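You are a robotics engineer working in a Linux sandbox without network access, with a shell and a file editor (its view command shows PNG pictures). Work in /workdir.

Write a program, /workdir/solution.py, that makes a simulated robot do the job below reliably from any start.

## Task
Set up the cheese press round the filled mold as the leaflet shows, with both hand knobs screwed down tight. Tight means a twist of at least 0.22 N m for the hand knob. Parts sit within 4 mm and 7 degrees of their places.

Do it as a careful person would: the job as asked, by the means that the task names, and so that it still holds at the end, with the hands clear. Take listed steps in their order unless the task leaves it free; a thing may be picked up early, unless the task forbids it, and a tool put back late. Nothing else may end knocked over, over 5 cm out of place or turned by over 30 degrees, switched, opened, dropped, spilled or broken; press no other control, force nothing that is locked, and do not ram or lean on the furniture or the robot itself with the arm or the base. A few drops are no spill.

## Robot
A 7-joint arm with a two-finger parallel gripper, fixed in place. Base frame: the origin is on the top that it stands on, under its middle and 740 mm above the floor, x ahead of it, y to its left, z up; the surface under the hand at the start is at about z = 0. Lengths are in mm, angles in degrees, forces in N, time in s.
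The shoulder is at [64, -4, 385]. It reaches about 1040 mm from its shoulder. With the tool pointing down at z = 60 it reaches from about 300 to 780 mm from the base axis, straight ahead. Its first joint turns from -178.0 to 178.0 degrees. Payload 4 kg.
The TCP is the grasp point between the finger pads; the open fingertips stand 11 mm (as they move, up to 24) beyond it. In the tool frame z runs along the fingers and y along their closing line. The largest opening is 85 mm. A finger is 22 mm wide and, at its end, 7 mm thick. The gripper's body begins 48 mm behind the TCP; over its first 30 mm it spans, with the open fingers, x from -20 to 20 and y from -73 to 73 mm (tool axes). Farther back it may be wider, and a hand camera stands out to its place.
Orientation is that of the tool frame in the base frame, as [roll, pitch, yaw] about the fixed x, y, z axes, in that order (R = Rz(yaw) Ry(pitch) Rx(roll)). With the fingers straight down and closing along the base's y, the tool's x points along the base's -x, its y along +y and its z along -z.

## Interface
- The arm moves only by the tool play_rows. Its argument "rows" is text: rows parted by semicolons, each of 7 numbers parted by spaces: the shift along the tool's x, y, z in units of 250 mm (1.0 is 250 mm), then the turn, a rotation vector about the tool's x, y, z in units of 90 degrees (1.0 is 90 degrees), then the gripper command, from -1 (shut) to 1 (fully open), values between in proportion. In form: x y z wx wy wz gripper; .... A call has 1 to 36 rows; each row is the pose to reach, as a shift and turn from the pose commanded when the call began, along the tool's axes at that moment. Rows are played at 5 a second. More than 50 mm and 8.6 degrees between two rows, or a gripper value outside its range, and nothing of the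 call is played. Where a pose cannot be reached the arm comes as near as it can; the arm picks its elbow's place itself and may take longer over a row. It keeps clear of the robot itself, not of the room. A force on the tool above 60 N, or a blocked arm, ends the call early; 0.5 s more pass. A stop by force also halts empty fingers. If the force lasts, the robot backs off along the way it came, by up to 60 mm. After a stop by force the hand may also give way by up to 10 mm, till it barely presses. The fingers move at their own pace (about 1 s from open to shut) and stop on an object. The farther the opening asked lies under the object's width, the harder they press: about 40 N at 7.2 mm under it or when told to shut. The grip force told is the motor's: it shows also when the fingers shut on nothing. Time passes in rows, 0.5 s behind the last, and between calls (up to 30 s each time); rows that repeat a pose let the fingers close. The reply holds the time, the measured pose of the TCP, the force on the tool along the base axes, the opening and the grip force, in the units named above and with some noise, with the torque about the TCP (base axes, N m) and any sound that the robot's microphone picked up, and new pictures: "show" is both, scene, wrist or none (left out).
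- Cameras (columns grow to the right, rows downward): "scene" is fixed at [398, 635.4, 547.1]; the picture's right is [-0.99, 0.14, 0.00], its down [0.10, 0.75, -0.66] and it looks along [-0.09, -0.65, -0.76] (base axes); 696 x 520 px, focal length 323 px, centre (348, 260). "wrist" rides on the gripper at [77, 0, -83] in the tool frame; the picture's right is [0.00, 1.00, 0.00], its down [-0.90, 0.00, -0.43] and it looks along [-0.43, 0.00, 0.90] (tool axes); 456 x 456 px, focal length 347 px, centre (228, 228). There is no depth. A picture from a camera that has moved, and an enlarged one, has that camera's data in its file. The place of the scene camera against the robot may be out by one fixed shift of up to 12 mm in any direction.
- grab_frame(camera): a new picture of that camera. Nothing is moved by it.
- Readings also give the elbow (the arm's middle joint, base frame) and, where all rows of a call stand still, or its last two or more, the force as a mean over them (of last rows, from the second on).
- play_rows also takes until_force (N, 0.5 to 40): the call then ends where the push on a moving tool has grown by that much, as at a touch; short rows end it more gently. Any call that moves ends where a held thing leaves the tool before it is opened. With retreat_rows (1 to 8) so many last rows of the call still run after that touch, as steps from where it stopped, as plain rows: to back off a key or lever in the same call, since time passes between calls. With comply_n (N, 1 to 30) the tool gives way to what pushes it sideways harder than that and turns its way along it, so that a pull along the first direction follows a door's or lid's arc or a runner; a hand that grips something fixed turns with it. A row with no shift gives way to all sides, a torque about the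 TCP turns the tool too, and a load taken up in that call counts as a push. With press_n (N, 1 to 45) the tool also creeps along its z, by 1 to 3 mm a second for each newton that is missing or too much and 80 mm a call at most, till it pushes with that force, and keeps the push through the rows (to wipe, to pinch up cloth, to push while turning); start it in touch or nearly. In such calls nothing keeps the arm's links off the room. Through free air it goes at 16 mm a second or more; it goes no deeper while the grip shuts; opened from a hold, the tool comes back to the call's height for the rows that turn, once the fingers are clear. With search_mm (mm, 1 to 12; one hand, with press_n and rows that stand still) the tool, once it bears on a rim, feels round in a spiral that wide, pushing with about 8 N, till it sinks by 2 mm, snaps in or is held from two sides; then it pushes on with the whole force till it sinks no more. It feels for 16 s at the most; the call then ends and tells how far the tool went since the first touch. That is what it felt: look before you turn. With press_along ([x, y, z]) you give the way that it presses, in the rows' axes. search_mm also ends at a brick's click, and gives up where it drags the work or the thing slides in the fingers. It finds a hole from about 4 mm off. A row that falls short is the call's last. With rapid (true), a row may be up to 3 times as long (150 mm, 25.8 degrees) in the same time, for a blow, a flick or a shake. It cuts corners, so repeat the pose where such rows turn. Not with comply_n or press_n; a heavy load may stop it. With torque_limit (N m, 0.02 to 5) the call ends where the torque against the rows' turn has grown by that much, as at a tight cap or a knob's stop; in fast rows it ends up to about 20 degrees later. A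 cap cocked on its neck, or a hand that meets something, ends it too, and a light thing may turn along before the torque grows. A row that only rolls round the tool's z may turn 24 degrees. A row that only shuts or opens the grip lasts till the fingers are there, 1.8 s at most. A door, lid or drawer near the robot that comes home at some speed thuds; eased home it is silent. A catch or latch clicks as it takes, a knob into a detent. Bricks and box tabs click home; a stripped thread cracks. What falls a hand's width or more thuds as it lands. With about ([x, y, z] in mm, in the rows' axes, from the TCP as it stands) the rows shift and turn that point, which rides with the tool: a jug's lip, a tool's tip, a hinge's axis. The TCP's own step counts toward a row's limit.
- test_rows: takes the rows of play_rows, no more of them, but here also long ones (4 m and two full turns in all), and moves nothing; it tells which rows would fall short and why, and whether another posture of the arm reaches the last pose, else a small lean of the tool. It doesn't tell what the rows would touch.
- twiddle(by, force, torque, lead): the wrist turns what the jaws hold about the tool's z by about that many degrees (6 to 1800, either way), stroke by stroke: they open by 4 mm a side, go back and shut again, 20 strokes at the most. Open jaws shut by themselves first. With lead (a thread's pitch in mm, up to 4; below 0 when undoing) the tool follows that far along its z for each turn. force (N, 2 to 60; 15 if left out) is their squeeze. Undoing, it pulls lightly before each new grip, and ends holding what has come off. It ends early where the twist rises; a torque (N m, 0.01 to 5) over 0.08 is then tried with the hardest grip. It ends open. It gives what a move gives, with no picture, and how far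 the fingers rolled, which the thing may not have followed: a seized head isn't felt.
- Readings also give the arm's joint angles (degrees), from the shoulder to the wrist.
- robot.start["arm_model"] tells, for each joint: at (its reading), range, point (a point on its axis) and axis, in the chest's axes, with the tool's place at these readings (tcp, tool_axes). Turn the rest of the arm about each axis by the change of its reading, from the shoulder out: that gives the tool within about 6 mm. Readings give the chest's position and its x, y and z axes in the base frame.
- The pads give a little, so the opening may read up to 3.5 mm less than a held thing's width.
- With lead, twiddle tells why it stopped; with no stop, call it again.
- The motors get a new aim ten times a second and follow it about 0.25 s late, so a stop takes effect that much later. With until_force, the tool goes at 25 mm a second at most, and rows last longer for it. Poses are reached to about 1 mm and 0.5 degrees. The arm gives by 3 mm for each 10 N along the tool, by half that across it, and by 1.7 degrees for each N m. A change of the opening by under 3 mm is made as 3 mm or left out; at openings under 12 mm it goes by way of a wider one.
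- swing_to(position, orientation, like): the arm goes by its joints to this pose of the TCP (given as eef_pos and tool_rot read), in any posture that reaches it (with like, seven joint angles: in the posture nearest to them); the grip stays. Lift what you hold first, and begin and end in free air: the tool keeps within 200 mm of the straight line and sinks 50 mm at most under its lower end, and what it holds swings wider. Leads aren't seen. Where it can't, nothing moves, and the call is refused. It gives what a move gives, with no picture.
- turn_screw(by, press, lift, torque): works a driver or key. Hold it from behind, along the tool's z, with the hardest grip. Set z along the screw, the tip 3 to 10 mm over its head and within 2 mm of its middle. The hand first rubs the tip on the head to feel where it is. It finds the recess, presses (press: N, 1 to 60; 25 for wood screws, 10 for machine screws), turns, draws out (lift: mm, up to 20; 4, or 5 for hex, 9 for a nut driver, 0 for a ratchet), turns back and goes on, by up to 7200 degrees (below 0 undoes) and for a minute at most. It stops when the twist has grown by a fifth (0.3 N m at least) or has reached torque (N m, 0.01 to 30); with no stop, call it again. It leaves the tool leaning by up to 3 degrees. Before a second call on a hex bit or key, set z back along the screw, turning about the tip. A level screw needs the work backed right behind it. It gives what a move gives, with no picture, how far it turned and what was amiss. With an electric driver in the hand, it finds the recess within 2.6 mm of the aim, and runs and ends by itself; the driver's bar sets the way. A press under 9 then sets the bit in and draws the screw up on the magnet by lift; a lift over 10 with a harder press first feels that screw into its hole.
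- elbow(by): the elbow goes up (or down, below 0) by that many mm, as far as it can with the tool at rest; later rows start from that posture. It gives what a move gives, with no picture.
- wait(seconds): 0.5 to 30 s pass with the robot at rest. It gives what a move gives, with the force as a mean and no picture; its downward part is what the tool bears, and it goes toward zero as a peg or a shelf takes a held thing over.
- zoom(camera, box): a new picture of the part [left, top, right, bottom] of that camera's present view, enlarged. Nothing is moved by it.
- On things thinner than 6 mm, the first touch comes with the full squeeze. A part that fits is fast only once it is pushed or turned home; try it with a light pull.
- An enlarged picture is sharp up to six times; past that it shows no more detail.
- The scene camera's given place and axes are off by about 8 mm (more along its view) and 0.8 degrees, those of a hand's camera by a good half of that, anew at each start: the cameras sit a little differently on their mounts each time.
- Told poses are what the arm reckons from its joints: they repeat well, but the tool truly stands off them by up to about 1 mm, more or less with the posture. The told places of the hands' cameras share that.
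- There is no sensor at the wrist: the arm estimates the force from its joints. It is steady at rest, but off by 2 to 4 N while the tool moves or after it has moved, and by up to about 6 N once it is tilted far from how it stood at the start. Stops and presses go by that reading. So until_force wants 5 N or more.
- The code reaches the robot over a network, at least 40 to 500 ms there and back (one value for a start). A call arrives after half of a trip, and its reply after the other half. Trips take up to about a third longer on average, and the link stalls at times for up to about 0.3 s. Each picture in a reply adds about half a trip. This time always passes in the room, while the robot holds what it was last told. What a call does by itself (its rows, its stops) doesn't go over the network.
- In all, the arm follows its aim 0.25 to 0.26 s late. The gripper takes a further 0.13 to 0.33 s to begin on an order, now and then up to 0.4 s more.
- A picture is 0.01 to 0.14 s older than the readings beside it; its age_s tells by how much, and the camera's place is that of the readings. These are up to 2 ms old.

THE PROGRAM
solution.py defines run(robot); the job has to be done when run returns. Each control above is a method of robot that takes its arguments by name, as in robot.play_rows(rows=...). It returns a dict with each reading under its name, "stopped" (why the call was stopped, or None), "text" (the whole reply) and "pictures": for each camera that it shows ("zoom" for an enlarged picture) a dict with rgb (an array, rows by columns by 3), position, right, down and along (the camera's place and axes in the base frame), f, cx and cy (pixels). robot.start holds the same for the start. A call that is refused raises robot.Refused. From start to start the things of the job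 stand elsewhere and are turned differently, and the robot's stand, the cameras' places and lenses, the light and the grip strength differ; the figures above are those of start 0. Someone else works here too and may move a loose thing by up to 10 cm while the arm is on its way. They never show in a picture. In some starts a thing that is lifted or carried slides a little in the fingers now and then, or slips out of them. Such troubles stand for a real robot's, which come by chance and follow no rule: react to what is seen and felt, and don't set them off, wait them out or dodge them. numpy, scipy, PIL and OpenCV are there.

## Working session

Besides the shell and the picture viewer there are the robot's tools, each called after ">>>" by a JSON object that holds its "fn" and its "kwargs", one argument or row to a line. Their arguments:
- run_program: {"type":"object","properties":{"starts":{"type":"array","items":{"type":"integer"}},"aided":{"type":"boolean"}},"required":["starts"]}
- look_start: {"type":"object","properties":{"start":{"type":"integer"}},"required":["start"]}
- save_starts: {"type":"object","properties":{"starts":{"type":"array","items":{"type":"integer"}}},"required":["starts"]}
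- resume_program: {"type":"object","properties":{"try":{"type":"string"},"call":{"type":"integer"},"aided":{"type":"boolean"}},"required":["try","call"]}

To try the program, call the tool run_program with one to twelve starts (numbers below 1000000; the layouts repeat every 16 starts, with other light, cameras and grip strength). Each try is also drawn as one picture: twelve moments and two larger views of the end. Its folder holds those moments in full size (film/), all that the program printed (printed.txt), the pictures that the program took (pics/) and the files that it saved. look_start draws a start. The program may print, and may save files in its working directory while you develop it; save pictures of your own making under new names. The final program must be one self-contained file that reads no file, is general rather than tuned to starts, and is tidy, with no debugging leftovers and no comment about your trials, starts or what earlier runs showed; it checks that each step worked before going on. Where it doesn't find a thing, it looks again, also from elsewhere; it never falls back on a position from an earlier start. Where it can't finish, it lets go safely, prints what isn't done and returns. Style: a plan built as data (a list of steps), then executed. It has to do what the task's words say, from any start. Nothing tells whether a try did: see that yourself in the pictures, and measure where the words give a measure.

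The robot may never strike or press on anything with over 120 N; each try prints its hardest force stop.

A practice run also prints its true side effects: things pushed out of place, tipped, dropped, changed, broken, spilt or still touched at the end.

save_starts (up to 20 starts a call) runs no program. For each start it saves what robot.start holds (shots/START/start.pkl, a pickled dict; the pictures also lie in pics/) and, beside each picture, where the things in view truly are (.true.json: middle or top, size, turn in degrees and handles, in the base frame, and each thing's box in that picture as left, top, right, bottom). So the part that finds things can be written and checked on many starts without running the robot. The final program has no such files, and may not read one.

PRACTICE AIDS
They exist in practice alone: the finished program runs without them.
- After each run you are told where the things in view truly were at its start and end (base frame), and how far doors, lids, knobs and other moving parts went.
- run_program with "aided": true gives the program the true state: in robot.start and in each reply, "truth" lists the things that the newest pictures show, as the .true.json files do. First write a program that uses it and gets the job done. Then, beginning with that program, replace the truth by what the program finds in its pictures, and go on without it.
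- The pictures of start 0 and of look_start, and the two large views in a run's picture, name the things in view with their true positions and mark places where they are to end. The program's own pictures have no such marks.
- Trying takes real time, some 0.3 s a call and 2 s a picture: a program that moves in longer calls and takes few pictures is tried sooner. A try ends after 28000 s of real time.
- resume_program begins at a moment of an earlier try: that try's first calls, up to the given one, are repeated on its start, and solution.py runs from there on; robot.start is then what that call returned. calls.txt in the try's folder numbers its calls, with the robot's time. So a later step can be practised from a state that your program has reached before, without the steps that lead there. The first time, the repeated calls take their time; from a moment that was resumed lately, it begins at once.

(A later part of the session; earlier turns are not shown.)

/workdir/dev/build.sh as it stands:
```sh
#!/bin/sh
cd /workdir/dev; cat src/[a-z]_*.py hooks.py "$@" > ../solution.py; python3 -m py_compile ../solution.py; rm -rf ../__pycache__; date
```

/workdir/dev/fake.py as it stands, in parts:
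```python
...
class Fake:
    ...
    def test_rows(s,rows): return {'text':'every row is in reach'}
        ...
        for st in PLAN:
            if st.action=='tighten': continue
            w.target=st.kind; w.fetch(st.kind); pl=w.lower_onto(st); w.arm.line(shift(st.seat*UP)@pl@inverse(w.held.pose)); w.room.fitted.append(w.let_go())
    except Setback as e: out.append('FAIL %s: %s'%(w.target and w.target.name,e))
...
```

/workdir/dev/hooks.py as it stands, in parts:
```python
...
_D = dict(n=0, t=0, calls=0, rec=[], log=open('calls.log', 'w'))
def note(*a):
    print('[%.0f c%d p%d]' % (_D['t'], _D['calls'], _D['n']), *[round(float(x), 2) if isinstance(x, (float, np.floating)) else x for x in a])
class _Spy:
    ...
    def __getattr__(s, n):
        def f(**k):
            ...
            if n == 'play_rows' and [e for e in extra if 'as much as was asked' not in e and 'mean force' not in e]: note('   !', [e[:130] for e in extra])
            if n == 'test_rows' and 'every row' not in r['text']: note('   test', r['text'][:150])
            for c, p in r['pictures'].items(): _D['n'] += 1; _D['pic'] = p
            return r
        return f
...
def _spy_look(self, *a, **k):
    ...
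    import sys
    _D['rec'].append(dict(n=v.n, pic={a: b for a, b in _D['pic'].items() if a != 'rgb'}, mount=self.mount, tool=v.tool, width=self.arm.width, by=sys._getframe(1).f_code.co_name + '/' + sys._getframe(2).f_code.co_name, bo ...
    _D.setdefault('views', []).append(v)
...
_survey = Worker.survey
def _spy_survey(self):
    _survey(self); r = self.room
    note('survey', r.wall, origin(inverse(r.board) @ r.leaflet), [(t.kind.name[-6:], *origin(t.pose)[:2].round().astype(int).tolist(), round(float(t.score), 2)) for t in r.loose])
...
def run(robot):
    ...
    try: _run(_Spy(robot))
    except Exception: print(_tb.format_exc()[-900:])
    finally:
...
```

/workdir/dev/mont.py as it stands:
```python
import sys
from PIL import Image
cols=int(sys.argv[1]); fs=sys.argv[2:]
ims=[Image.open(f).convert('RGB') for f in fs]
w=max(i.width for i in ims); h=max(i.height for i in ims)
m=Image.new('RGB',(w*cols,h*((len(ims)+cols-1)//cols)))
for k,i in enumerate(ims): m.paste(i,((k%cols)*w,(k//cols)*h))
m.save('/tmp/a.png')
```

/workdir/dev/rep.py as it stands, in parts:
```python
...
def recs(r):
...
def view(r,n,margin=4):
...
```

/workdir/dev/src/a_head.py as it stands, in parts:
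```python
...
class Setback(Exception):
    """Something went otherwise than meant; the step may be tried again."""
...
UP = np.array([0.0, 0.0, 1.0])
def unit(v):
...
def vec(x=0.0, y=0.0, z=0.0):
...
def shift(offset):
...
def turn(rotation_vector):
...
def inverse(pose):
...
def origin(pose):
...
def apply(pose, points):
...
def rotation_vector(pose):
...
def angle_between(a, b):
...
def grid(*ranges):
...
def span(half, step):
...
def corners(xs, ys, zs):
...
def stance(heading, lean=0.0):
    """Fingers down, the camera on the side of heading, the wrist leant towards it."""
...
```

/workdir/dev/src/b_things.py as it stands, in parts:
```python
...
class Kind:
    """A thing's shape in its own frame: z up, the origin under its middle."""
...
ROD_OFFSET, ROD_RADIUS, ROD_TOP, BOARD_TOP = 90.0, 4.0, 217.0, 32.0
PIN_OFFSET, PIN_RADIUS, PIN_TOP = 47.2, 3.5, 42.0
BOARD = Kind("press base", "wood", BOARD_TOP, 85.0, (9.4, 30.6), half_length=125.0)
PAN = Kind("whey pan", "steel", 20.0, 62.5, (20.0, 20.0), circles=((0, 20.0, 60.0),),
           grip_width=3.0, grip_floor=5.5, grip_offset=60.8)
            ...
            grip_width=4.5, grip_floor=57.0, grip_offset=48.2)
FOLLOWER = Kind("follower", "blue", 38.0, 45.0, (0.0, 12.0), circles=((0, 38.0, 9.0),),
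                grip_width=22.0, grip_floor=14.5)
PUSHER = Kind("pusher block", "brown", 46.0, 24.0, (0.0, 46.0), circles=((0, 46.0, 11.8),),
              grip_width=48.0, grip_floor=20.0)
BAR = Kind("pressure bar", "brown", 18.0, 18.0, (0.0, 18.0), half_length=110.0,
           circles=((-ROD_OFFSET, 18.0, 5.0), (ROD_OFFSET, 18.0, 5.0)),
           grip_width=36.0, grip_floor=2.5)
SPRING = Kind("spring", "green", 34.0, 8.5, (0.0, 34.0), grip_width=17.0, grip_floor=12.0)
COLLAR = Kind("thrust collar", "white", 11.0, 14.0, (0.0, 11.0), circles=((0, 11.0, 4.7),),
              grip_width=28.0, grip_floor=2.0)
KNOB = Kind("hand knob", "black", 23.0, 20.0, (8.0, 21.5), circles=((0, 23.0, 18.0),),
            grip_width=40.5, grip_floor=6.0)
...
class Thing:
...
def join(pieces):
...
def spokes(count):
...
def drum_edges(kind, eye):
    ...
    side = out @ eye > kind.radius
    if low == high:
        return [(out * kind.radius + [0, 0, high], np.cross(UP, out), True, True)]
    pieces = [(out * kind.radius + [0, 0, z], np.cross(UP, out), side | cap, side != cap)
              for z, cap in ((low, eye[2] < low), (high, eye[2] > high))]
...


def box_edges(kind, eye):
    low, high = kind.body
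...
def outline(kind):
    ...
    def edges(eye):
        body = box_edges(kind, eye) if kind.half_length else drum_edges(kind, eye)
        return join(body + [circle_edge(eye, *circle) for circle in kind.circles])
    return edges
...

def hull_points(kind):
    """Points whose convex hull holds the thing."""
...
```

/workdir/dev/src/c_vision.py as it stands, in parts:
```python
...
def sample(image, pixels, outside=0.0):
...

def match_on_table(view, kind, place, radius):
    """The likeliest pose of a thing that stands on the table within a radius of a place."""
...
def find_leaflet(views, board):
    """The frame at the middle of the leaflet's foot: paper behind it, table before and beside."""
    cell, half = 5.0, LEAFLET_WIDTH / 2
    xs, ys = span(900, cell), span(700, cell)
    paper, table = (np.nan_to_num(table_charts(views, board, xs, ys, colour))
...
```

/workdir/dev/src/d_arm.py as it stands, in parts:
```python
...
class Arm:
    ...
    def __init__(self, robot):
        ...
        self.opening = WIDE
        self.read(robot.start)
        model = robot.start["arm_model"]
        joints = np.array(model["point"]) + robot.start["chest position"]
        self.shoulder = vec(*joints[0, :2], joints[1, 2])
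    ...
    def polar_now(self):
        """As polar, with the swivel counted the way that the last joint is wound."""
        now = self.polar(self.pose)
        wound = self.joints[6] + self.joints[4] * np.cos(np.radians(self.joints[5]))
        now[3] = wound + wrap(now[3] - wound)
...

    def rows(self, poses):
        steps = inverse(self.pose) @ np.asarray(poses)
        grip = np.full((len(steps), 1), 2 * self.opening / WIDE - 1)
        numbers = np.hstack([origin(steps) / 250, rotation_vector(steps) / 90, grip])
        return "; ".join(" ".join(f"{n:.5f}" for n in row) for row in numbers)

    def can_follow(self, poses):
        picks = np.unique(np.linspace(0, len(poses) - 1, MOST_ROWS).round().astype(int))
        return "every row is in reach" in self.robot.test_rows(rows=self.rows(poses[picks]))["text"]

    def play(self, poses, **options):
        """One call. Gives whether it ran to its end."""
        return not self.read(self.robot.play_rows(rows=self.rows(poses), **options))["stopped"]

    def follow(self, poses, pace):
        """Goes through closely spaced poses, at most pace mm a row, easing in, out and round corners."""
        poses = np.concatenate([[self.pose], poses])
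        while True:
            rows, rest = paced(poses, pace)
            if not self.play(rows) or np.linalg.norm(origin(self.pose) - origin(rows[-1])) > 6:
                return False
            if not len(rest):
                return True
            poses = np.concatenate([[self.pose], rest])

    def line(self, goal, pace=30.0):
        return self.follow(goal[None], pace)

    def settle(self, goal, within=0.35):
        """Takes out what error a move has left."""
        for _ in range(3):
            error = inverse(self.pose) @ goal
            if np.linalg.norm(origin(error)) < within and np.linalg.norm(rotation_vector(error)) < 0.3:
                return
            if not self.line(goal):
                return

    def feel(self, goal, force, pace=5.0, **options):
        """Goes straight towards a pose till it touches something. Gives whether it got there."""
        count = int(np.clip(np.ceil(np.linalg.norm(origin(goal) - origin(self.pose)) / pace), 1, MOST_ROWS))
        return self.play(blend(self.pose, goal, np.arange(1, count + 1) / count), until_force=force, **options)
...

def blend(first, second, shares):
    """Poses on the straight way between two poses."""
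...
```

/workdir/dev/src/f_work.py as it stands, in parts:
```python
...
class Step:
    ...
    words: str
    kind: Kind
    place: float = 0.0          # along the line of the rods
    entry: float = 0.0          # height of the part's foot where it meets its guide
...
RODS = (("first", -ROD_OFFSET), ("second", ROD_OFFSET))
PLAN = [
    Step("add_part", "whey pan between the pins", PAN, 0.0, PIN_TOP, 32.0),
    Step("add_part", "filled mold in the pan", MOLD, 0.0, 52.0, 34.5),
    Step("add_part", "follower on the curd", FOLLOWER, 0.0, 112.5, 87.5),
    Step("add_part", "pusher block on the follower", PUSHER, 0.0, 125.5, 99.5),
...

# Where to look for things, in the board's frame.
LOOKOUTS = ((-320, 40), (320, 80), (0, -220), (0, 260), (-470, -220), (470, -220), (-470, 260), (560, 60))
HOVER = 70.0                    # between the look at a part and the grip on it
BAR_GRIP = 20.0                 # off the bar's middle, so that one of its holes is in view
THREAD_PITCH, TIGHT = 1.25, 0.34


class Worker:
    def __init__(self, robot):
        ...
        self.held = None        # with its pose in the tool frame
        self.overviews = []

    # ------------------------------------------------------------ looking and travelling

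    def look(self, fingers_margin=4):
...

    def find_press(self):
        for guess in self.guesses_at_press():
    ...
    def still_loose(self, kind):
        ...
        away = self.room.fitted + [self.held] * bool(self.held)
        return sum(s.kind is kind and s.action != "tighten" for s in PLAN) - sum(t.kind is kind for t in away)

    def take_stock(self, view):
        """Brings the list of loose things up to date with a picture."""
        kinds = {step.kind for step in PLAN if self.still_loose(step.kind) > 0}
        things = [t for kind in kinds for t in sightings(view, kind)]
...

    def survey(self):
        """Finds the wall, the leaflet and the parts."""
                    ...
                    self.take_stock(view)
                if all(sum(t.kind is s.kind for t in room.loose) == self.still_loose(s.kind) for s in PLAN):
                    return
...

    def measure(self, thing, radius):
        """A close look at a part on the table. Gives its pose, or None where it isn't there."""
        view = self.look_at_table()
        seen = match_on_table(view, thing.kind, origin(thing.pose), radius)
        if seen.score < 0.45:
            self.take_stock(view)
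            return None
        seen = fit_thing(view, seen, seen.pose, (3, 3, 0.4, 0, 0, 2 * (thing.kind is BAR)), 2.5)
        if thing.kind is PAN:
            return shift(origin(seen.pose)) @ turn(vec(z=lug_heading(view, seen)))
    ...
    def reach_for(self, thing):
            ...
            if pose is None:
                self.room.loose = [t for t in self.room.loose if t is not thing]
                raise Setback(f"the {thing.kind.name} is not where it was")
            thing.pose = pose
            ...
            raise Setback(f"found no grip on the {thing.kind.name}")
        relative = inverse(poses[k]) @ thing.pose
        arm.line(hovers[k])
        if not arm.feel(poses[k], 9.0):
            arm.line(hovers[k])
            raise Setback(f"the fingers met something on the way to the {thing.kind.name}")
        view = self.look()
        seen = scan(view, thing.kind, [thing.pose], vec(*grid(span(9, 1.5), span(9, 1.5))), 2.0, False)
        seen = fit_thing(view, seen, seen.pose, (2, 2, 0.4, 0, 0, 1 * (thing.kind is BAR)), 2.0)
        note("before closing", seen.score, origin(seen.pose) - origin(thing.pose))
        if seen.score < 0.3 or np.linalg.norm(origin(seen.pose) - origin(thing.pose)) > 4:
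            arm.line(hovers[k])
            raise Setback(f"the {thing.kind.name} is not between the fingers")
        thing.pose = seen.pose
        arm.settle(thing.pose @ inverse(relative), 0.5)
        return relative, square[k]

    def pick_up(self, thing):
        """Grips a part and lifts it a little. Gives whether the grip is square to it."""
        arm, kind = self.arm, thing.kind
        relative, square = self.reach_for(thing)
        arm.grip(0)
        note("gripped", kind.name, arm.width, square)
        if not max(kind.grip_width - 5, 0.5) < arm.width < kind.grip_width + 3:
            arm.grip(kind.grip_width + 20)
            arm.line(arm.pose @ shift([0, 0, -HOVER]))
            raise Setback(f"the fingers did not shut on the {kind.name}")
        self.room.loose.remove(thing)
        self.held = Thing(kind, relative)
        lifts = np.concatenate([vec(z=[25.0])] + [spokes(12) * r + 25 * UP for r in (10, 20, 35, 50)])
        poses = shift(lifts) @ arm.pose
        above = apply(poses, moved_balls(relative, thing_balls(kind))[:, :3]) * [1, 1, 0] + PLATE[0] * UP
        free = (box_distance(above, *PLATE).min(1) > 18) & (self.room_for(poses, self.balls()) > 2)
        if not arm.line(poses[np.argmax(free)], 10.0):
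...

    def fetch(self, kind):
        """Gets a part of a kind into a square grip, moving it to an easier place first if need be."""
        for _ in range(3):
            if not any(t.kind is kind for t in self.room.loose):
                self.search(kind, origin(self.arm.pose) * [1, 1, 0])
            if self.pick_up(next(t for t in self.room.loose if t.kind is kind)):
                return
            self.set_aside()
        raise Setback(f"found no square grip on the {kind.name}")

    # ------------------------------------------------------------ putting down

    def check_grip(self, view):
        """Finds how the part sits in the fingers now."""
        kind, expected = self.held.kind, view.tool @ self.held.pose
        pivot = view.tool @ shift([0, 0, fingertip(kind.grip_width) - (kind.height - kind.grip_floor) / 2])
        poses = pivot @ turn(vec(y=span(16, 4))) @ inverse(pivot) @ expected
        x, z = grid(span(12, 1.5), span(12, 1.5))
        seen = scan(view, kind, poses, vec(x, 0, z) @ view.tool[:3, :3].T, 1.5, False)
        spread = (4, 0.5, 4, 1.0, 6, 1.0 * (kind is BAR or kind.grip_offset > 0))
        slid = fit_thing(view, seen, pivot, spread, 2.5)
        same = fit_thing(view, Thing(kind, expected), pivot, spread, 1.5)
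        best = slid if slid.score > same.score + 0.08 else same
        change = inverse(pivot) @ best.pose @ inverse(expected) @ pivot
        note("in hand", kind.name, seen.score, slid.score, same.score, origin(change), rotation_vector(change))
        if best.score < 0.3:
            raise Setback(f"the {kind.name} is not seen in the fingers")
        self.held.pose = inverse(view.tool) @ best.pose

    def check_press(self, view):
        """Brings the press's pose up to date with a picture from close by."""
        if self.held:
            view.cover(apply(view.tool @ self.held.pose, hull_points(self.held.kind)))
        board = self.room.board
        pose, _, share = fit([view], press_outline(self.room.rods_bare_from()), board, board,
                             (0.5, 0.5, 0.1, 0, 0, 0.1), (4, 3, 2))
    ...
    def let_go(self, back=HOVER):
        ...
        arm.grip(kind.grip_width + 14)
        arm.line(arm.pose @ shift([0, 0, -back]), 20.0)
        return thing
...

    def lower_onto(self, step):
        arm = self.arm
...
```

View /tmp/a.png

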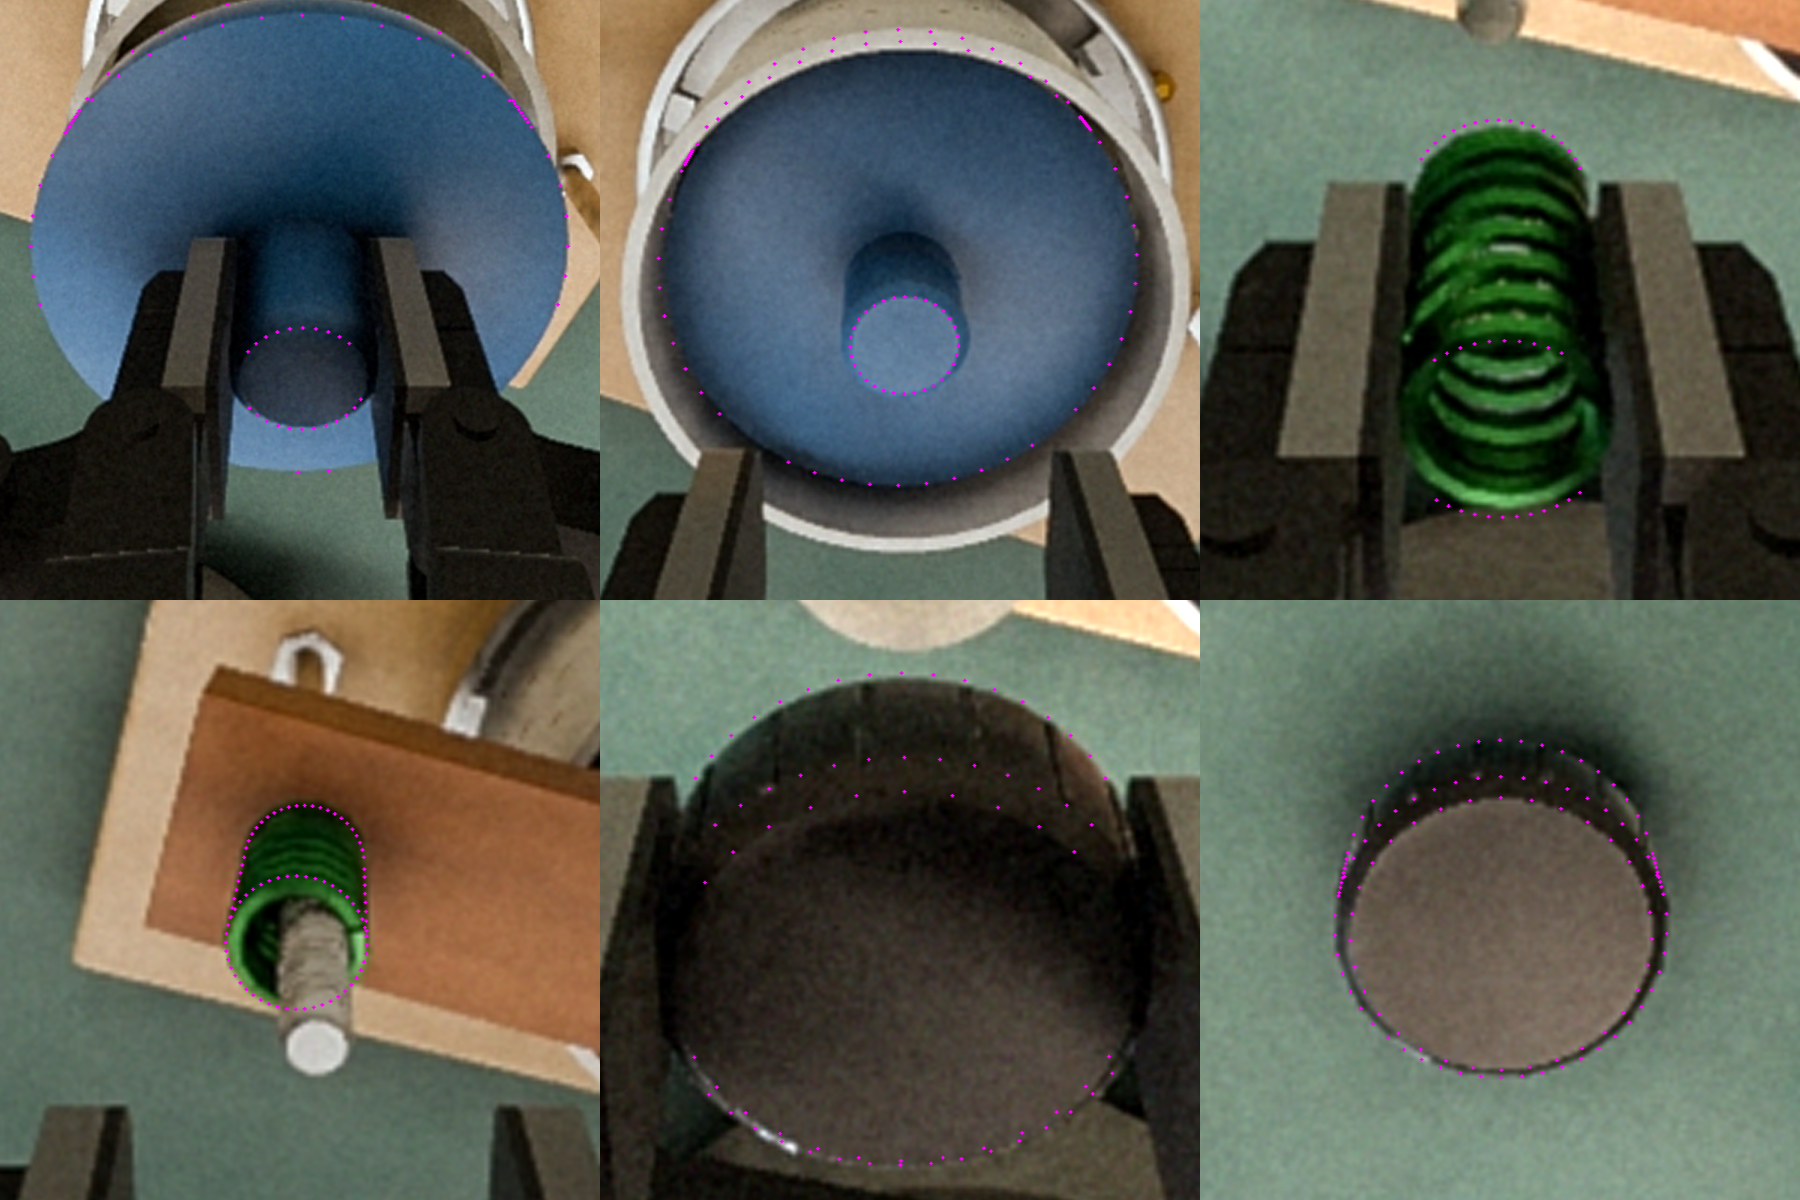

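```bash
cd /workdir/dev; cat > shapefit.py <<'EOF'
exec(open('/workdir/dev/rep.py').read())
from scipy.optimize import least_squares
def ringfit(views,c,r,z,rho=0.,sign=1,sel=None,reach=(3,2,2),fixc=False,fixz=False):
    out=spokes(120); p=np.array([c[0],c[1],r,z],float)
    def pts(v,p):
        P=out*p[2]+[p[0],p[1],p[3]]; T=np.cross(UP,out); n=unit(np.cross(T,unit(v.eye-P))); n*=np.sign((n*out).sum(1))[:,None]
        P=P+sign*rho*n; a=v.project(P); b=v.project(P+.1*T); return a,unit(b-a)[:,::-1]*[1,-1]
    p0=p.copy()
    for re in reach:
        D=[]
        for v in views:
            a,n=pts(v,p); g,s=nearest_edges(v.rgb,a,n,re); ok=(sample(v.clear,a)>.5)&(s>4)
            if sel: ok&=sel(out@(v.eye-[p[0],p[1],0])-p[2])
            D.append((v,a+g[:,None]*n,n,ok))
        f=lambda p:np.concatenate([((pts(v,p)[0]-t)*n).sum(1)[ok] for v,t,n,ok in D]+[(p-p0)*[100*fixc,100*fixc,0,100*fixz]])
        s=least_squares(f,p,loss='cauchy',f_scale=.4); p=s.x
    return p.round(2), len(s.fun), np.median(abs(s.fun)).round(2)
EOF
cat > /tmp/t.py <<'EOF'
exec(open('/workdir/dev/shapefit.py').read())
V=[view(8,n) for n in (46,47)]; c=[p for k,p in recs(8)[48-1]['loose'] if k=='hand knob'][0][:3,3]; print(c)
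t=ringfit(V,c,17.8,23); print('knob top',t, ringfit(V,c,17.8,23,fixz=True))
print('knob low',ringfit(V,t[0],20,8,sel=lambda s:s>0,fixc=True))
print('knob far',ringfit(V,t[0],20,21,sel=lambda s:s<0,fixc=True))
V=[view(8,n) for n in (10,11)]
for rho in (0,1.5,2):
    print('pan',rho,ringfit(V,(214.3,275.4),62.3-rho,20-rho,rho,reach=(4,3,2,2)),ringfit(V,(214.3,275.4),58.8+rho,20-rho,rho,-1,reach=(3,2,2)))
V=[view(8,n) for n in (42,43)]; c=[p for k,p in recs(8)[43]['loose'] if k=='thrust collar'][0][:3,3]
t=ringfit(V,c,4.7,11); print('collar',t,ringfit(V,c,13.8,11),ringfit(V,t[0],14,0,sel=lambda s:s>0,fixc=True))
V=[view(8,n) for n in (22,23)]; c=[p for k,p in recs(8)[23]['loose'] if k=='pusher block'][0][:3,3]
t=ringfit(V,c,11.8,46); print('pusher',t,ringfit(V,c,24,46),ringfit(V,t[0],24,0,sel=lambda s:s>0,fixc=True))
V=[view(8,n) for n in (18,19)]; c=[p for k,p in recs(8)[19]['loose'] if k=='follower'][0][:3,3]
t=ringfit(V,c,9,38); print('follower',t,ringfit(V,c,45,12),ringfit(V,t[0],45,0,sel=lambda s:s>0,fixc=True))
V=[view(8,n) for n in (14,15)]; c=[p for k,p in recs(8)[15]['loose'] if k=='filled mold'][0][:3,3]
t=ringfit(V,c,47,78); print('mold',t,ringfit(V,c,50.5,78),ringfit(V,t[0],50.5,0,sel=lambda s:s>0,fixc=True))
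EOF
python3 /tmp/t.py; python3 mont.py 4 ../runs/008_start5/v0{14,15,16,17,27,28,29,24}.jpg
```

```text
[439.   407.66  -0.13]
knob top (array([439.56, 408.09,  17.83,  24.24]), 244, np.float64(0.22)) (array([438.83, 407.38,  18.15,  23.  ]), 244, np.float64(0.3))
knob low (array([439.56, 408.09,  19.89,   9.97]), 88, np.float64(0.41))
knob far (array([439.56, 408.09,  19.85,  22.22]), 144, np.float64(0.32))
pan 0 (array([213.47, 276.2 ,  62.01,  20.23]), 114, np.float64(0.25)) (array([214.34, 276.32,  58.7 ,  20.84]), 118, np.float64(0.23))
pan 1.5 (array([214.22, 276.47,  59.97,  21.09]), 114, np.float64(0.22)) (array([214.28, 275.52,  60.29,  17.63]), 104, np.float64(0.32))
pan 2 (array([214.49, 276.57,  59.28,  21.41]), 114, np.float64(0.22)) (array([214.17, 275.47,  60.87,  17.46]), 105, np.float64(0.35))
collar (array([ 396.8 , -280.83,    4.48,   12.53]), 244, np.float64(0.16)) (array([ 396.75, -280.78,   13.91,   12.35]), 244, np.float64(0.13)) (array([ 396.8 , -280.83,   13.94,    1.99]), 107, np.float64(0.09))
pusher (array([ 331.36, -196.24,   11.79,   45.75]), 244, np.float64(0.15)) (array([ 331.39, -196.2 ,   24.01,   45.67]), 236, np.float64(0.18)) (array([ 331.36, -196.24,   23.97,   -0.59]), 93, np.float64(0.3))
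follower (array([ 167.62, -230.71,    8.82,   40.01]), 217, np.float64(0.23)) (array([ 167.32, -230.07,   44.72,   13.06]), 202, np.float64(0.16)) (array([ 167.62, -230.71,   43.97,    3.53]), 72, np.float64(0.39))
mold (array([582.25,  57.17,  47.1 ,  77.96]), 145, np.float64(0.07)) (array([582.34,  57.12,  50.02,  78.34]), 141, np.float64(0.11)) (array([582.25,  57.17,  50.24,   0.56]), 76, np.float64(0.08))
```

View /tmp/a.png

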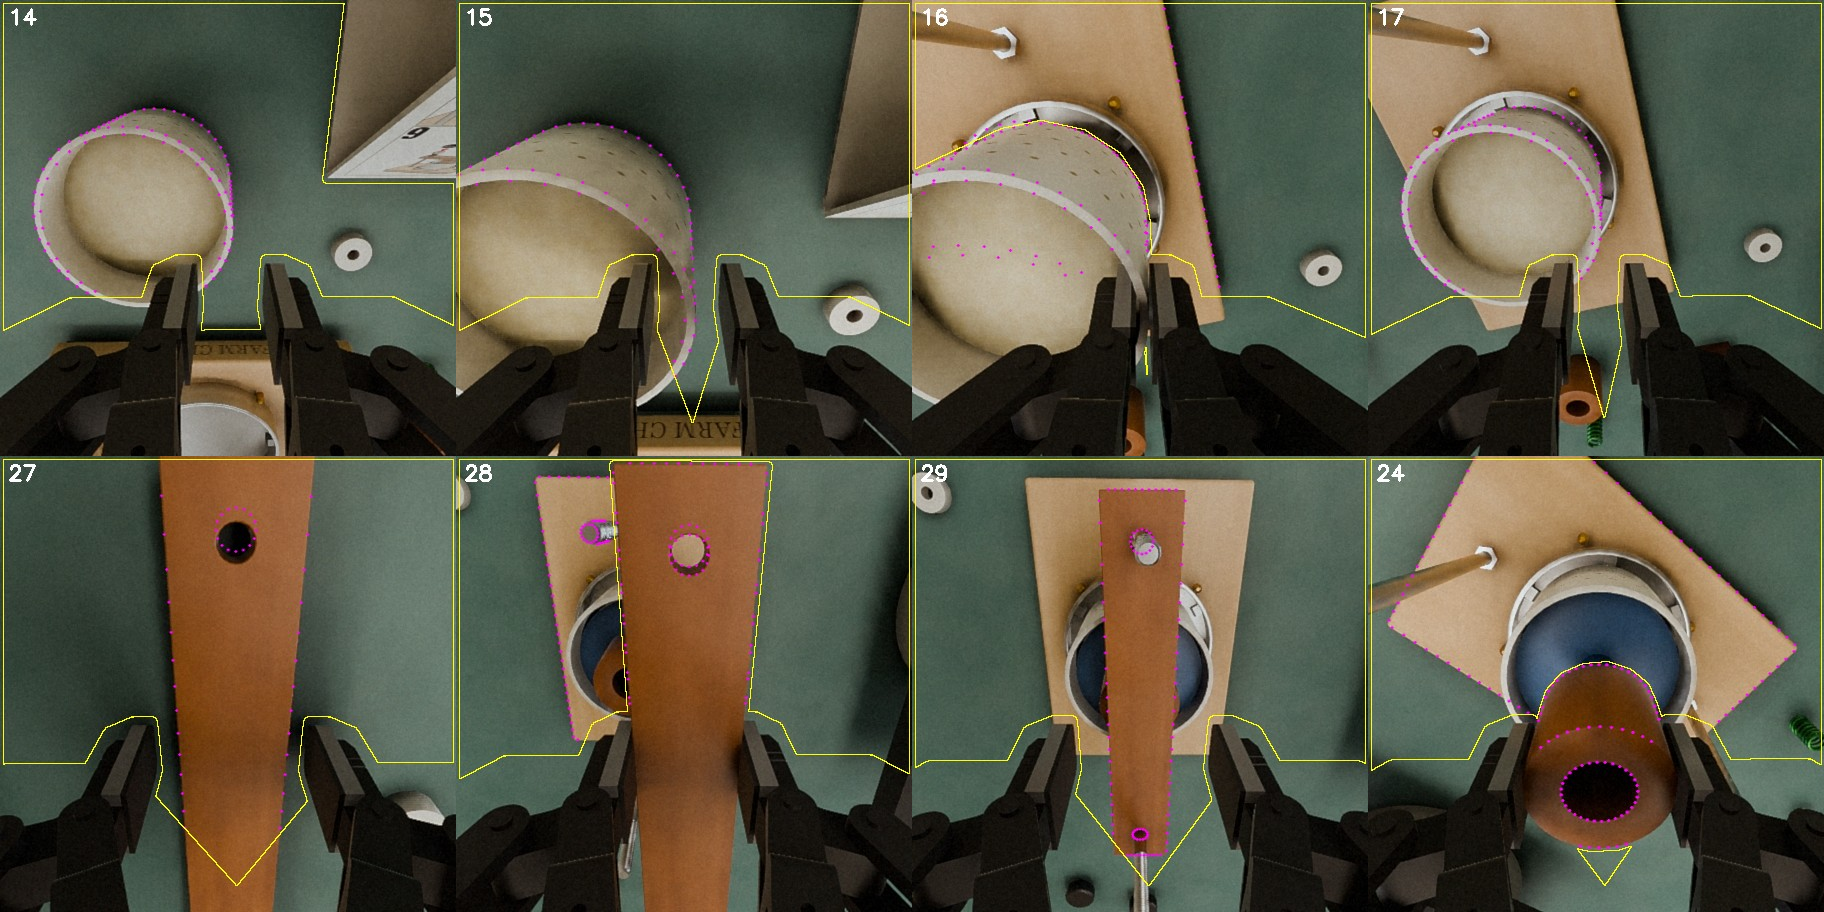

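```bash
cd /workdir/dev; cat > ed.py <<'EOF'
"""sub(file, old, new): exact, unique replacement; between(file, first, upto, new): replaces a span."""
def _p(f): 
    import glob; return glob.glob('/workdir/dev/src/%s_*.py'%f)[0] if len(f)==1 else '/workdir/dev/'+f
def sub(f,old,new):
    s=open(_p(f)).read(); assert s.count(old)==1,(f,s.count(old),old[:70]); open(_p(f),'w').write(s.replace(old,new))
def between(f,a,b,new):
    s=open(_p(f)).read(); assert s.count(a)==1,(f,s.count(a),a); i=s.index(a); j=s.index(b,i+1) if b else len(s); open(_p(f),'w').write(s[:i]+new+s[j:])
EOF
cat > /tmp/e.py <<'EOF'
exec(open('/workdir/dev/ed.py').read())
# ---- shapes
between('b','PAN = Kind(','FOLLOWER = Kind','''PAN = Kind("whey pan", "steel", 20.0, 62.3, (0.0, 20.0), grip_width=3.8, grip_floor=5.5, grip_offset=60.5)
MOLD = Kind("filled mold", "cream", 78.0, 50.2, (0.0, 78.0), circles=((0, 78.0, 47.0),),
            grip_width=4.5, grip_floor=57.0, grip_offset=48.2)
''')
sub('b','circles=((0, 11.0, 4.7),)','circles=((0, 11.0, 4.5),)')
between('b','KNOB = Kind(','\nLEAFLET_WIDTH','''KNOB = Kind("hand knob", "black", 23.0, 19.9, (8.5, 21.0), circles=((0, 23.0, 17.9),),
            grip_width=39.5, grip_floor=6.0)
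''')
sub('b','''    if low == high:
        return [(out * kind.radius + [0, 0, high], np.cross(UP, out), True, True)]
''','')
sub('b','def box_edges(kind, eye):','''def bead_edges(kind, eye):
    """Both sides of a rolled rim."""
    out, thickness = spokes(72), kind.radius - kind.grip_offset
    core, along = out * kind.grip_offset + [0, 0, kind.height - thickness], np.cross(UP, out)
    aside = unit(np.cross(along, eye - core))
    return [(core + side * thickness * aside, along, True, side > 0) for side in (1, -1)]


def box_edges(kind, eye):''')
sub('b','''        body = box_edges(kind, eye) if kind.half_length else drum_edges(kind, eye)
        return join(body + [''','''        body = box_edges if kind.half_length else bead_edges if kind is PAN else drum_edges
        return join(body(kind, eye) + [''')
# ---- arm
sub('d','''        self.read(robot.start)
''','''        self.read(robot.start)
        self.aim = self.pose    # the pose last commanded
''')
between('d','    def rows(self, poses):','def blend(first','''    def rows(self, poses):
        steps = inverse(self.aim) @ np.asarray(poses)
        turns = rotation_vector(steps)
        for before, now in zip(turns, turns[1:]):
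            if np.linalg.norm(now - before) > 180:
                now -= 360 * unit(now)
        grip = np.full((len(steps), 1), 2 * self.opening / WIDE - 1)
        numbers = np.hstack([origin(steps) / 250, turns / 90, grip])
        return "; ".join(" ".join(f"{n:.5f}" for n in row) for row in numbers)

    def can_follow(self, poses):
        picks = np.unique(np.linspace(0, len(poses) - 1, MOST_ROWS).round().astype(int))
        return "every row is in reach" in self.robot.test_rows(rows=self.rows(poses[picks]))["text"]

    def call(self, name, **arguments):
        """A control that ends at a pose of its own choosing."""
        reply = self.read(getattr(self.robot, name)(**arguments))
        self.aim = self.pose
        return reply

    def play(self, poses, **options):
        """One call. Gives whether it got to its last pose."""
        before = self.aim
        reply = self.call("play_rows", rows=self.rows(poses), **options)
        miss = np.linalg.norm(origin(self.pose) - origin(poses[-1]))
        if not reply["stopped"] and miss < 1.5:
            far = np.linalg.norm(origin(before) - origin(poses[-1])) > 20
            self.aim = blend(poses[-1], self.pose, 0.2 * far)
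        return not reply["stopped"] and miss < 6

    def follow(self, poses, pace):
        """Goes through closely spaced poses, at most pace mm a row, easing in, out and round corners."""
        while len(poses):
            rows, poses = paced(np.concatenate([[self.aim], poses]), pace)
            if not self.play(rows):
                return False
        return True

    def line(self, goal, pace=30.0):
        return self.follow(goal[None], pace)

    def arrive(self, goal):
        """As line, and takes out the sideways error that the joints' friction leaves."""
        self.line(goal)
        for _ in range(2):
            error = (origin(goal) - origin(self.pose)) * [1, 1, 0]
            if np.linalg.norm(error) > 0.45:
                self.line(shift(0.7 * error - 0.5 * UP) @ self.aim)

    def feel(self, goal, force, pace=5.0, **options):
        """Goes straight towards a pose till it touches something. Gives whether it got there."""
        count = int(np.clip(np.ceil(np.linalg.norm(origin(goal) - origin(self.aim)) / pace), 1, MOST_ROWS))
        return self.play(blend(self.aim, goal, np.arange(1, count + 1) / count), until_force=force, **options)

    def raised(self, height):
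        return shift(height * UP) @ self.aim

    def backed(self, distance):
        return self.aim @ shift([0, 0, -distance])

    def grip(self, opening):
        self.opening = float(np.clip(opening, 0, WIDE))
        self.play([self.aim] * 2)

    def swivel_to(self, swivel):
        """Rolls the hand about its own axis till the camera is on a given side."""
        rolls = np.linspace(0, self.polar_now()[3] - swivel, 40)[1:]
        return self.follow(self.aim @ turn(vec(z=rolls)), 30.0)


''')
sub('d','''        now = self.polar(self.pose)
''','''        now = self.polar(self.aim)
''')
# ---- vision
sub('c','''def match_on_table(view''','''def edge_scan(view, kind, poses, offsets, count):
    """Of some poses, each tried at all offsets, the few whose edges lie best on the picture's."""
    image = 100 * view.colour(kind.colour) if kind is SPRING else view.rgb
    found = []
    for pose in poses:
        edges, _, normals = trace(view, outline(kind), pose)
        pixels = view.project(apply(pose, edges.points[edges.seen]) + offsets[:, None])
        step = 1.5 * normals[edges.seen]
        contrast = (sample(image, pixels + step) - sample(image, pixels - step)).reshape(*pixels.shape[:2], -1)
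        seen = sample(view.clear, pixels)
        strength = np.clip((np.linalg.norm(contrast, axis=2) - 4) / 20, 0, 1)
        scores = (seen * strength).sum(1) / np.maximum(seen.sum(1), 0.25 * seen.shape[1])
        found += [Thing(kind, shift(offsets[k]) @ pose, scores[k]) for k in np.argsort(-scores)[:12]]
    picked = []
    for thing in sorted(found, key=lambda t: -t.score):
        if all(mismatch(thing, other) > 3 for other in picked) and len(picked) < count:
            picked.append(thing)
    return picked


def colour_share(view, thing):
    """How much of a thing's silhouette has the thing's colour just inside it."""
    edges, pixels, normals = trace(view, outline(thing.kind), thing.pose)
    inner = (pixels - normals * max(1.5, 1.5 * view.scale(thing.middle)))[edges.outer]
    seen = sample(view.clear, inner)
    return (seen * sample(view.colour(thing.kind.colour), inner)).sum() / max(seen.sum(), 8)


def match_on_table(view''')
sub('b','''def hull_points(kind):''','''def mismatch(first, second):
    """How far apart two poses of a thing put its corners."""
    points = hull_points(first.kind)
    return np.linalg.norm(apply(first.pose, points) - apply(second.pose, points), axis=1).max()


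def hull_points(kind):''')
# ---- work
sub('f','''PLAN = [
''','''PLAN = [
    Step("find_press", "press base found"),
    Step("survey", "parts found"),
''')
sub('f','''    kind: Kind
    place''','''    kind: Kind = None
    place''')
between('f','    Step("add_part", "whey pan','\n# Where to look','''    Step("add_part", "whey pan between the pins", PAN, 0.0, PIN_TOP, 32.5),
    Step("add_part", "filled mold in the pan", MOLD, 0.0, 52.0, 36.0),
    Step("add_part", "follower on the curd", FOLLOWER, 0.0, 114.0, 87.0),
    Step("add_part", "pusher block on the follower", PUSHER, 0.0, 125.0, 99.0),
    Step("add_part", "pressure bar over both rods", BAR, 0.0, ROD_TOP, 145.0),
    *(Step("add_part", f"spring on the {n} rod", SPRING, x, ROD_TOP, 163.0) for n, x in RODS),
    *(Step("add_part", f"thrust collar on the {n} rod", COLLAR, x, ROD_TOP, 197.0) for n, x in RODS),
    *(Step("add_knob", f"hand knob screwed onto the {n} rod", KNOB, x, ROD_TOP, 208.0) for n, x in RODS),
    Step("tighten", "both hand knobs tight"),
]
PARTS = [step.kind for step in PLAN if step.kind]
''')
sub('f','def find_press(self):','def find_press(self, step=None):')
sub('f','def survey(self):','def survey(self, step=None):')
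sub('f','sum(s.kind is kind and s.action != "tighten" for s in PLAN)','PARTS.count(kind)')
sub('f','kinds = {step.kind for step in PLAN if self.still_loose(step.kind) > 0}','kinds = [kind for kind in dict.fromkeys(PARTS) if self.still_loose(kind) > 0]')
sub('f','if all(sum(t.kind is s.kind for t in room.loose) == self.still_loose(s.kind) for s in PLAN):','if len(room.loose) == len(PARTS):')
between('f','    def measure(self, thing, radius):','        seen = fit_thing(view, seen, seen.pose, (3, 3','''    def measure(self, thing, radius):
        """A close look at a part on the table. Gives its pose, or None where it isn't there."""
        view = self.look_at_table()
        seen = match_on_table(view, thing.kind, origin(thing.pose), radius)
        if seen.score < 0.45:
            self.room.loose.remove(thing)
            self.take_stock(view)
            return None
''')
sub('f','''                self.room.loose = [t for t in self.room.loose if t is not thing]
''','''                self.last_place = origin(thing.pose)
''')
sub('f','''        self.overviews = []

''','''        self.overviews = []
        self.last_place = None  # of the part in hand or in mind

''')
between('f','        relative = inverse(poses[k]) @ thing.pose','        self.room.loose.remove(thing)\n        self.held','''        relative = inverse(poses[k]) @ thing.pose
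        arm.line(hovers[k])
        if not arm.feel(poses[k], 9.0):
            arm.line(hovers[k])
            raise Setback(f"the fingers met something on the way to the {thing.kind.name}")
        seen = fit_thing(self.look(), thing, thing.pose, (1, 1, 0.3, 0, 0, 0.5 * (thing.kind is BAR)), 1.5)
        note("before closing", seen.score, origin(seen.pose) - origin(thing.pose))
        if seen.score < 0.35:
            arm.line(hovers[k])
            raise Setback(f"the {thing.kind.name} is not between the fingers")
        thing.pose = seen.pose
        if np.linalg.norm(origin(thing.pose @ inverse(relative)) - origin(arm.pose)) > 1:
            arm.line(thing.pose @ inverse(relative))
        return square[k]

    def holds(self, kind):
        return max(kind.grip_width - 5, 1.0) < self.arm.width < kind.grip_width + 3

    def pick_up(self, thing):
        """Grips a part and lifts it a little. Gives whether the grip is square to it."""
        arm, kind = self.arm, thing.kind
        square = self.reach_for(thing)
        self.last_place = origin(thing.pose)
        arm.grip(0)
        note("gripped", kind.name, arm.width, square)
        if not self.holds(kind):
            arm.grip(kind.grip_width + 20)
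            arm.line(arm.backed(HOVER))
            raise Setback(f"the fingers did not shut on the {kind.name}")
        relative = inverse(arm.pose) @ thing.pose
        relative[1, 3] = np.sign(relative[1, 3]) * kind.grip_offset
''')
sub('f','poses = shift(lifts) @ arm.pose','poses = shift(lifts) @ arm.aim')
between('f','    def fetch(self, kind):','    def check_press(self','''    def fetch(self, kind):
        """Gets a part of a kind into a square grip, moving it to an easier place first if need be."""
        for _ in range(4):
            if not self.held:
                if not any(t.kind is kind for t in self.room.loose):
                    self.search(kind, self.last_place * [1, 1, 0])
                self.square = self.pick_up(next(t for t in self.room.loose if t.kind is kind))
            if self.square:
                return
            self.set_aside()
        raise Setback(f"found no square grip on the {kind.name}")

    # ------------------------------------------------------------ putting down

    def check_grip(self, view):
        """Finds how the part sits in the fingers now."""
        kind, expected = self.held.kind, view.tool @ self.held.pose
        pivot = view.tool @ shift([0, 0, fingertip(kind.grip_width) - (kind.height - kind.grip_floor) / 2])
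        loose = 1.0 * (kind is BAR or kind.grip_offset > 0)
        best = fit_thing(view, Thing(kind, expected), pivot, (1, 0.5, 1, 1, 1.5, loose), 1.5)
        scores = [best.score]
        poses = pivot @ turn(vec(y=span(15, 2.5))) @ inverse(pivot) @ expected
        x, z = grid(span(12, 0.75), span(12, 0.75))
        for guess in edge_scan(view, kind, poses, vec(x, 0, z) @ view.tool[:3, :3].T, 3):
            slid = fit_thing(view, guess, pivot, (3, 0.5, 3, 1, 4, loose), 1.5)
            scores.append(slid.score)
            if slid.score > max(best.score, scores[0] + 0.15):
                best = slid
        change = inverse(pivot) @ best.pose @ inverse(expected) @ pivot
        note("in hand", kind.name, np.array(scores), origin(change), rotation_vector(change))
        if best.score < 0.3:
            raise Setback(f"the {kind.name} is not seen in the fingers")
        self.held.pose = inverse(view.tool) @ best.pose

''')
sub('f','arm.line(arm.pose @ shift([0, 0, -back]), 20.0)','arm.line(arm.backed(back), 20.0)')
between('f','    def lower_onto(self, step):',None,'''    def lower_onto(self, step, depth):
        """Lowers the held part at its place till its foot is down at a given height."""
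        arm = self.arm
        tool = self.bring_over(step) @ inverse(self.held.pose)
        arm.line(shift((step.entry + 14) * UP) @ tool)
        arm.arrive(shift((step.entry + 4) * UP) @ tool)
        note("lined up", origin(arm.pose) - origin(tool) - (step.entry + 4) * UP, arm.force)
        for force in (7.0, 12.0):
            arm.feel(arm.raised(depth - 6 - self.foot()), force, 3.0)
            note("lowered", self.foot(), (origin(arm.pose) - origin(tool))[:2], arm.force)
            if self.foot() < depth + 2:
                return
        reply = arm.call("play_rows", rows=arm.rows([arm.aim] * 2), press_n=10, search_mm=4,
                         press_along=list(-arm.aim[2, :3]))
        note("searched", self.foot(), reply["text"][-300:])
        if self.foot() > depth + 2:
            raise Setback(f"the {step.kind.name} did not go down to its place")

    def add_part(self, step):
        self.fetch(step.kind)
        self.lower_onto(step, step.seat)
        thing = self.let_go()
        thing.pose[2, 3] = self.room.board[2, 3] + step.seat
        view = self.look()
        seen = fit_thing(view, thing, thing.pose, (2, 2, 0.7, 0.7, 0.7, 1.0 * (step.kind is BAR)), 2.0)
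        note("placed", seen.score, origin(inverse(self.room.board) @ seen.pose), angle_between(seen.pose[:3, 2], UP))
        self.room.fitted.append(seen)

    # ------------------------------------------------------------ the knobs

    def screw(self, knob, degrees):
        """Turns the knob between the fingers. Gives whether it has come tight."""
        arm = self.arm
        top = arm.pose[2, 3]
        reply = arm.call("twiddle", by=degrees, force=20, torque=TIGHT, lead=THREAD_PITCH)
        arm.opening = arm.width
        knob.pose[2, 3] -= top - arm.pose[2, 3]
        note("twiddle", knob.pose[2, 3], reply["stopped"], reply["text"].split("chest axes")[1][55:], reply["ft_torque"])
        return bool(reply["stopped"])

    def leave_knob(self):
        self.arm.grip(KNOB.grip_width + 20)
        self.arm.line(self.arm.backed(HOVER))
        self.arm.swivel_to(np.clip(self.arm.polar_now()[3], -60, 60))

    def add_knob(self, step):
        arm = self.arm
        self.fetch(KNOB)
        self.lower_onto(step, 214.5)
        before = self.foot()
        rolls = np.linspace(0, min(arm.joints[6] + 165, 260), 18)[1:]
        arm.call("play_rows", rows=arm.rows(arm.aim @ turn(vec(z=rolls))), press_n=6)
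        note("started", rolls[-1], before, self.foot(), arm.force, arm.joints)
        seated = arm.aim
        free = arm.feel(arm.raised(6), 8.0, 1.5)
        note("pulled", free, self.foot(), arm.force)
        if free:
            raise Setback("the hand knob did not take the thread")
        arm.line(seated)
        knob = Thing(KNOB, self.room.board @ shift([step.place, 0, self.foot()]))
        self.held = None
        self.room.fitted.append(knob)
        while knob.pose[2, 3] > step.seat + 1:
            if self.screw(knob, (knob.pose[2, 3] - step.seat) / THREAD_PITCH * 360):
                break
        self.leave_knob()

    def take_knob(self, knob):
        """Brings the open fingers round a knob on its rod."""
        arm = self.arm
        arm.opening = KNOB.grip_width + 20
        height = KNOB.grip_floor + fingertip(KNOB.grip_width)
        poses = shift(origin(knob.pose) + height * UP) @ stance(np.arange(0, 360, 15.0))
        hovers = shift(HOVER * UP) @ poses
        free = self.room_for(hovers, self.balls(), spare=5) > 10
        k = self.travel_to_any(hovers, np.where(free, np.abs(self.swivels(poses)), np.inf))
        view = self.look()
        seen = fit_thing(view, knob, knob.pose, (0.3, 0.3, 3, 0, 0, 0), 2.0)
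        note("knob", seen.score, origin(seen.pose) - origin(knob.pose))
        arm.feel(poses[k], 9.0)

    def tighten(self, step):
        """Screws the knobs down in turn, so that the bar stays level, till both are tight."""
        knobs = [t for t in self.room.fitted if t.kind is KNOB]
        tight = 0
        for count in range(14):
            knob = knobs[(count + 1) % 2]
            self.take_knob(knob)
            tight = tight + 1 if self.screw(knob, 720) else 0
            self.leave_knob()
            if tight == 3:
                return
        raise Setback("the hand knobs did not come tight")

    # ------------------------------------------------------------ setbacks

    def recover(self):
        """Takes stock of the hand after a setback and brings it up clear."""
        arm = self.arm
        arm.call("wait", seconds=1.0)
        if self.held and not self.holds(self.held.kind):
            self.last_place = origin(arm.pose @ self.held.pose)
            note("LOST", self.held.kind.name, origin(arm.pose @ self.held.pose))
            self.held = None
        lowest = moved_balls(arm.pose, self.balls())
        if self.room.clearance(lowest) < 15:
            arm.feel(arm.raised(40), 15.0)

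    def carry_out(self, step):
        for _ in range(TRIES):
            try:
                getattr(self, step.action)(step)
                return True
            except (Setback, self.robot.Refused):
                self.recover()
        return False


def run(robot):
    worker = Worker(robot)
    for index, step in enumerate(PLAN):
        note("STEP", step.words)
        if not worker.carry_out(step):
            print("Not done: " + "; ".join(s.words for s in PLAN[index:]) + ".")
            return
    print("The cheese press is set up and both hand knobs are tight.")
''')
sub('f','THREAD_PITCH, TIGHT = 1.25, 0.34','THREAD_PITCH, TIGHT = 1.25, 0.34\nTRIES = 5')
sub('hooks.py','''def _spy_survey(self):
    _survey(self)''','''def _spy_survey(self, step=None):
    _survey(self)''')
sub('hooks.py',"""            for c, p in r['pictures'].items(): _D['n'] += 1; _D['pic'] = p
""","""            for c, p in r['pictures'].items(): _D['n'] += 1; _D['pic'] = p; _D['truth'] = r.get('truth')
""")
sub('hooks.py',"dict(n=v.n, pic=","dict(n=v.n, truth=_D.get('truth'), pic=")
sub('hooks.py',"def note(*a):\n    print('[%.0f c%d p%d]' % (_D['t'], _D['calls'], _D['n']), *[round(float(x), 2) if isinstance(x, (float, np.floating)) else x for x in a])",
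"_N = open('notes.log', 'w')\ndef note(*a):\n    print('[%.0f c%d p%d]' % (_D['t'], _D['calls'], _D['n']), *[round(float(x), 2) if isinstance(x, (float, np.floating)) else x for x in a], file=_N, flush=True)")
sub('hooks.py',"if n == 'test_rows' and 'every row' not in r['text']: note('   test', r['text'][:150])","if n == 'test_rows' and 'every row' not in r['text']: note('   test', r['text'][r['text'].find('('):][:130])")
sub('hooks.py',"except Exception: print(_tb.format_exc()[-900:])","except Exception: print(_tb.format_exc()[-500:]); note('CRASH', _tb.format_exc()[-900:])")
sub('fake.py',"            if st.action=='tighten': continue\n            w.target=st.kind; w.fetch(st.kind); pl=w.lower_onto(st); w.arm.line(shift(st.seat*UP)@pl@inverse(w.held.pose)); w.room.fitted.append(w.let_go())","            if not st.kind: continue\n            w.target=st.kind; w.fetch(st.kind); w.lower_onto(st,st.seat+6); w.room.fitted.append(w.let_go())")
EOF
python3 /tmp/e.py && sh build.sh && OMP_NUM_THREADS=1 python3 fake.py 5
```

```text
5 t315 cpu5 []
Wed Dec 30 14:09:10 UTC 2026
```

>>> {"fn": "run_program", "kwargs": {
  "starts": [5],
  "aided": true
}}

```text
start 5: the program ran to its end; ended at 716 s after 364 calls; force stops 0; side effects: press knob0 is still touched; picture: runs/010_start5/film.png
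truly, at the start (base frame, mm): whey pan middle [214.0, 275.0, 10.0], turned -61.0 degrees; filled cheese mold middle [583.0, 56.0, 39.0], turned 25.0 degrees; follower middle [167.0, -230.0, 19.0], turned 151.0 degrees; pusher block middle [331.0, -197.0, 23.0], turned 64.0 degrees; pressure bar middle [470.0, -304.0, 9.0], turned -91.0 degrees; press spring middle [401.0, -177.0, 17.0], turned -105.0 degrees; thrust collar middle [396.0, -281.0, 6.0], turned 156.0 degrees; press spring middle [329.0, -270.0, 17.0], turned -121.0 degrees; thrust collar middle [529.0, -87.0, 6.0], turned 42.0 degrees; hand knob middle [351.0, 434.0, 12.0], turned 168.0 degrees; hand knob middle [440.0, 407.0, 12.0], turned -150.0 degrees; cheese press leaflet middle [684.0, -272.0, 133.0], turned -90.0 degrees; cheese press base middle [360.0, 28.0, 108.0], turned -90.0 degrees
truly, at the end (base frame, mm): pressure bar middle [355.0, 76.0, 154.0], turned 90.0 degrees; press spring middle [354.0, 167.0, 180.0], turned -53.0 degrees; thrust collar middle [353.0, 166.0, 203.0], turned 91.0 degrees; hand knob middle [447.0, -510.0, 412.0], turned 165.0 degrees; hand knob middle [354.0, 166.0, 226.0], turned 85.0 degrees
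Not done: hand knob screwed onto the first rod; hand knob screwed onto the second rod; both hand knobs tight.
```

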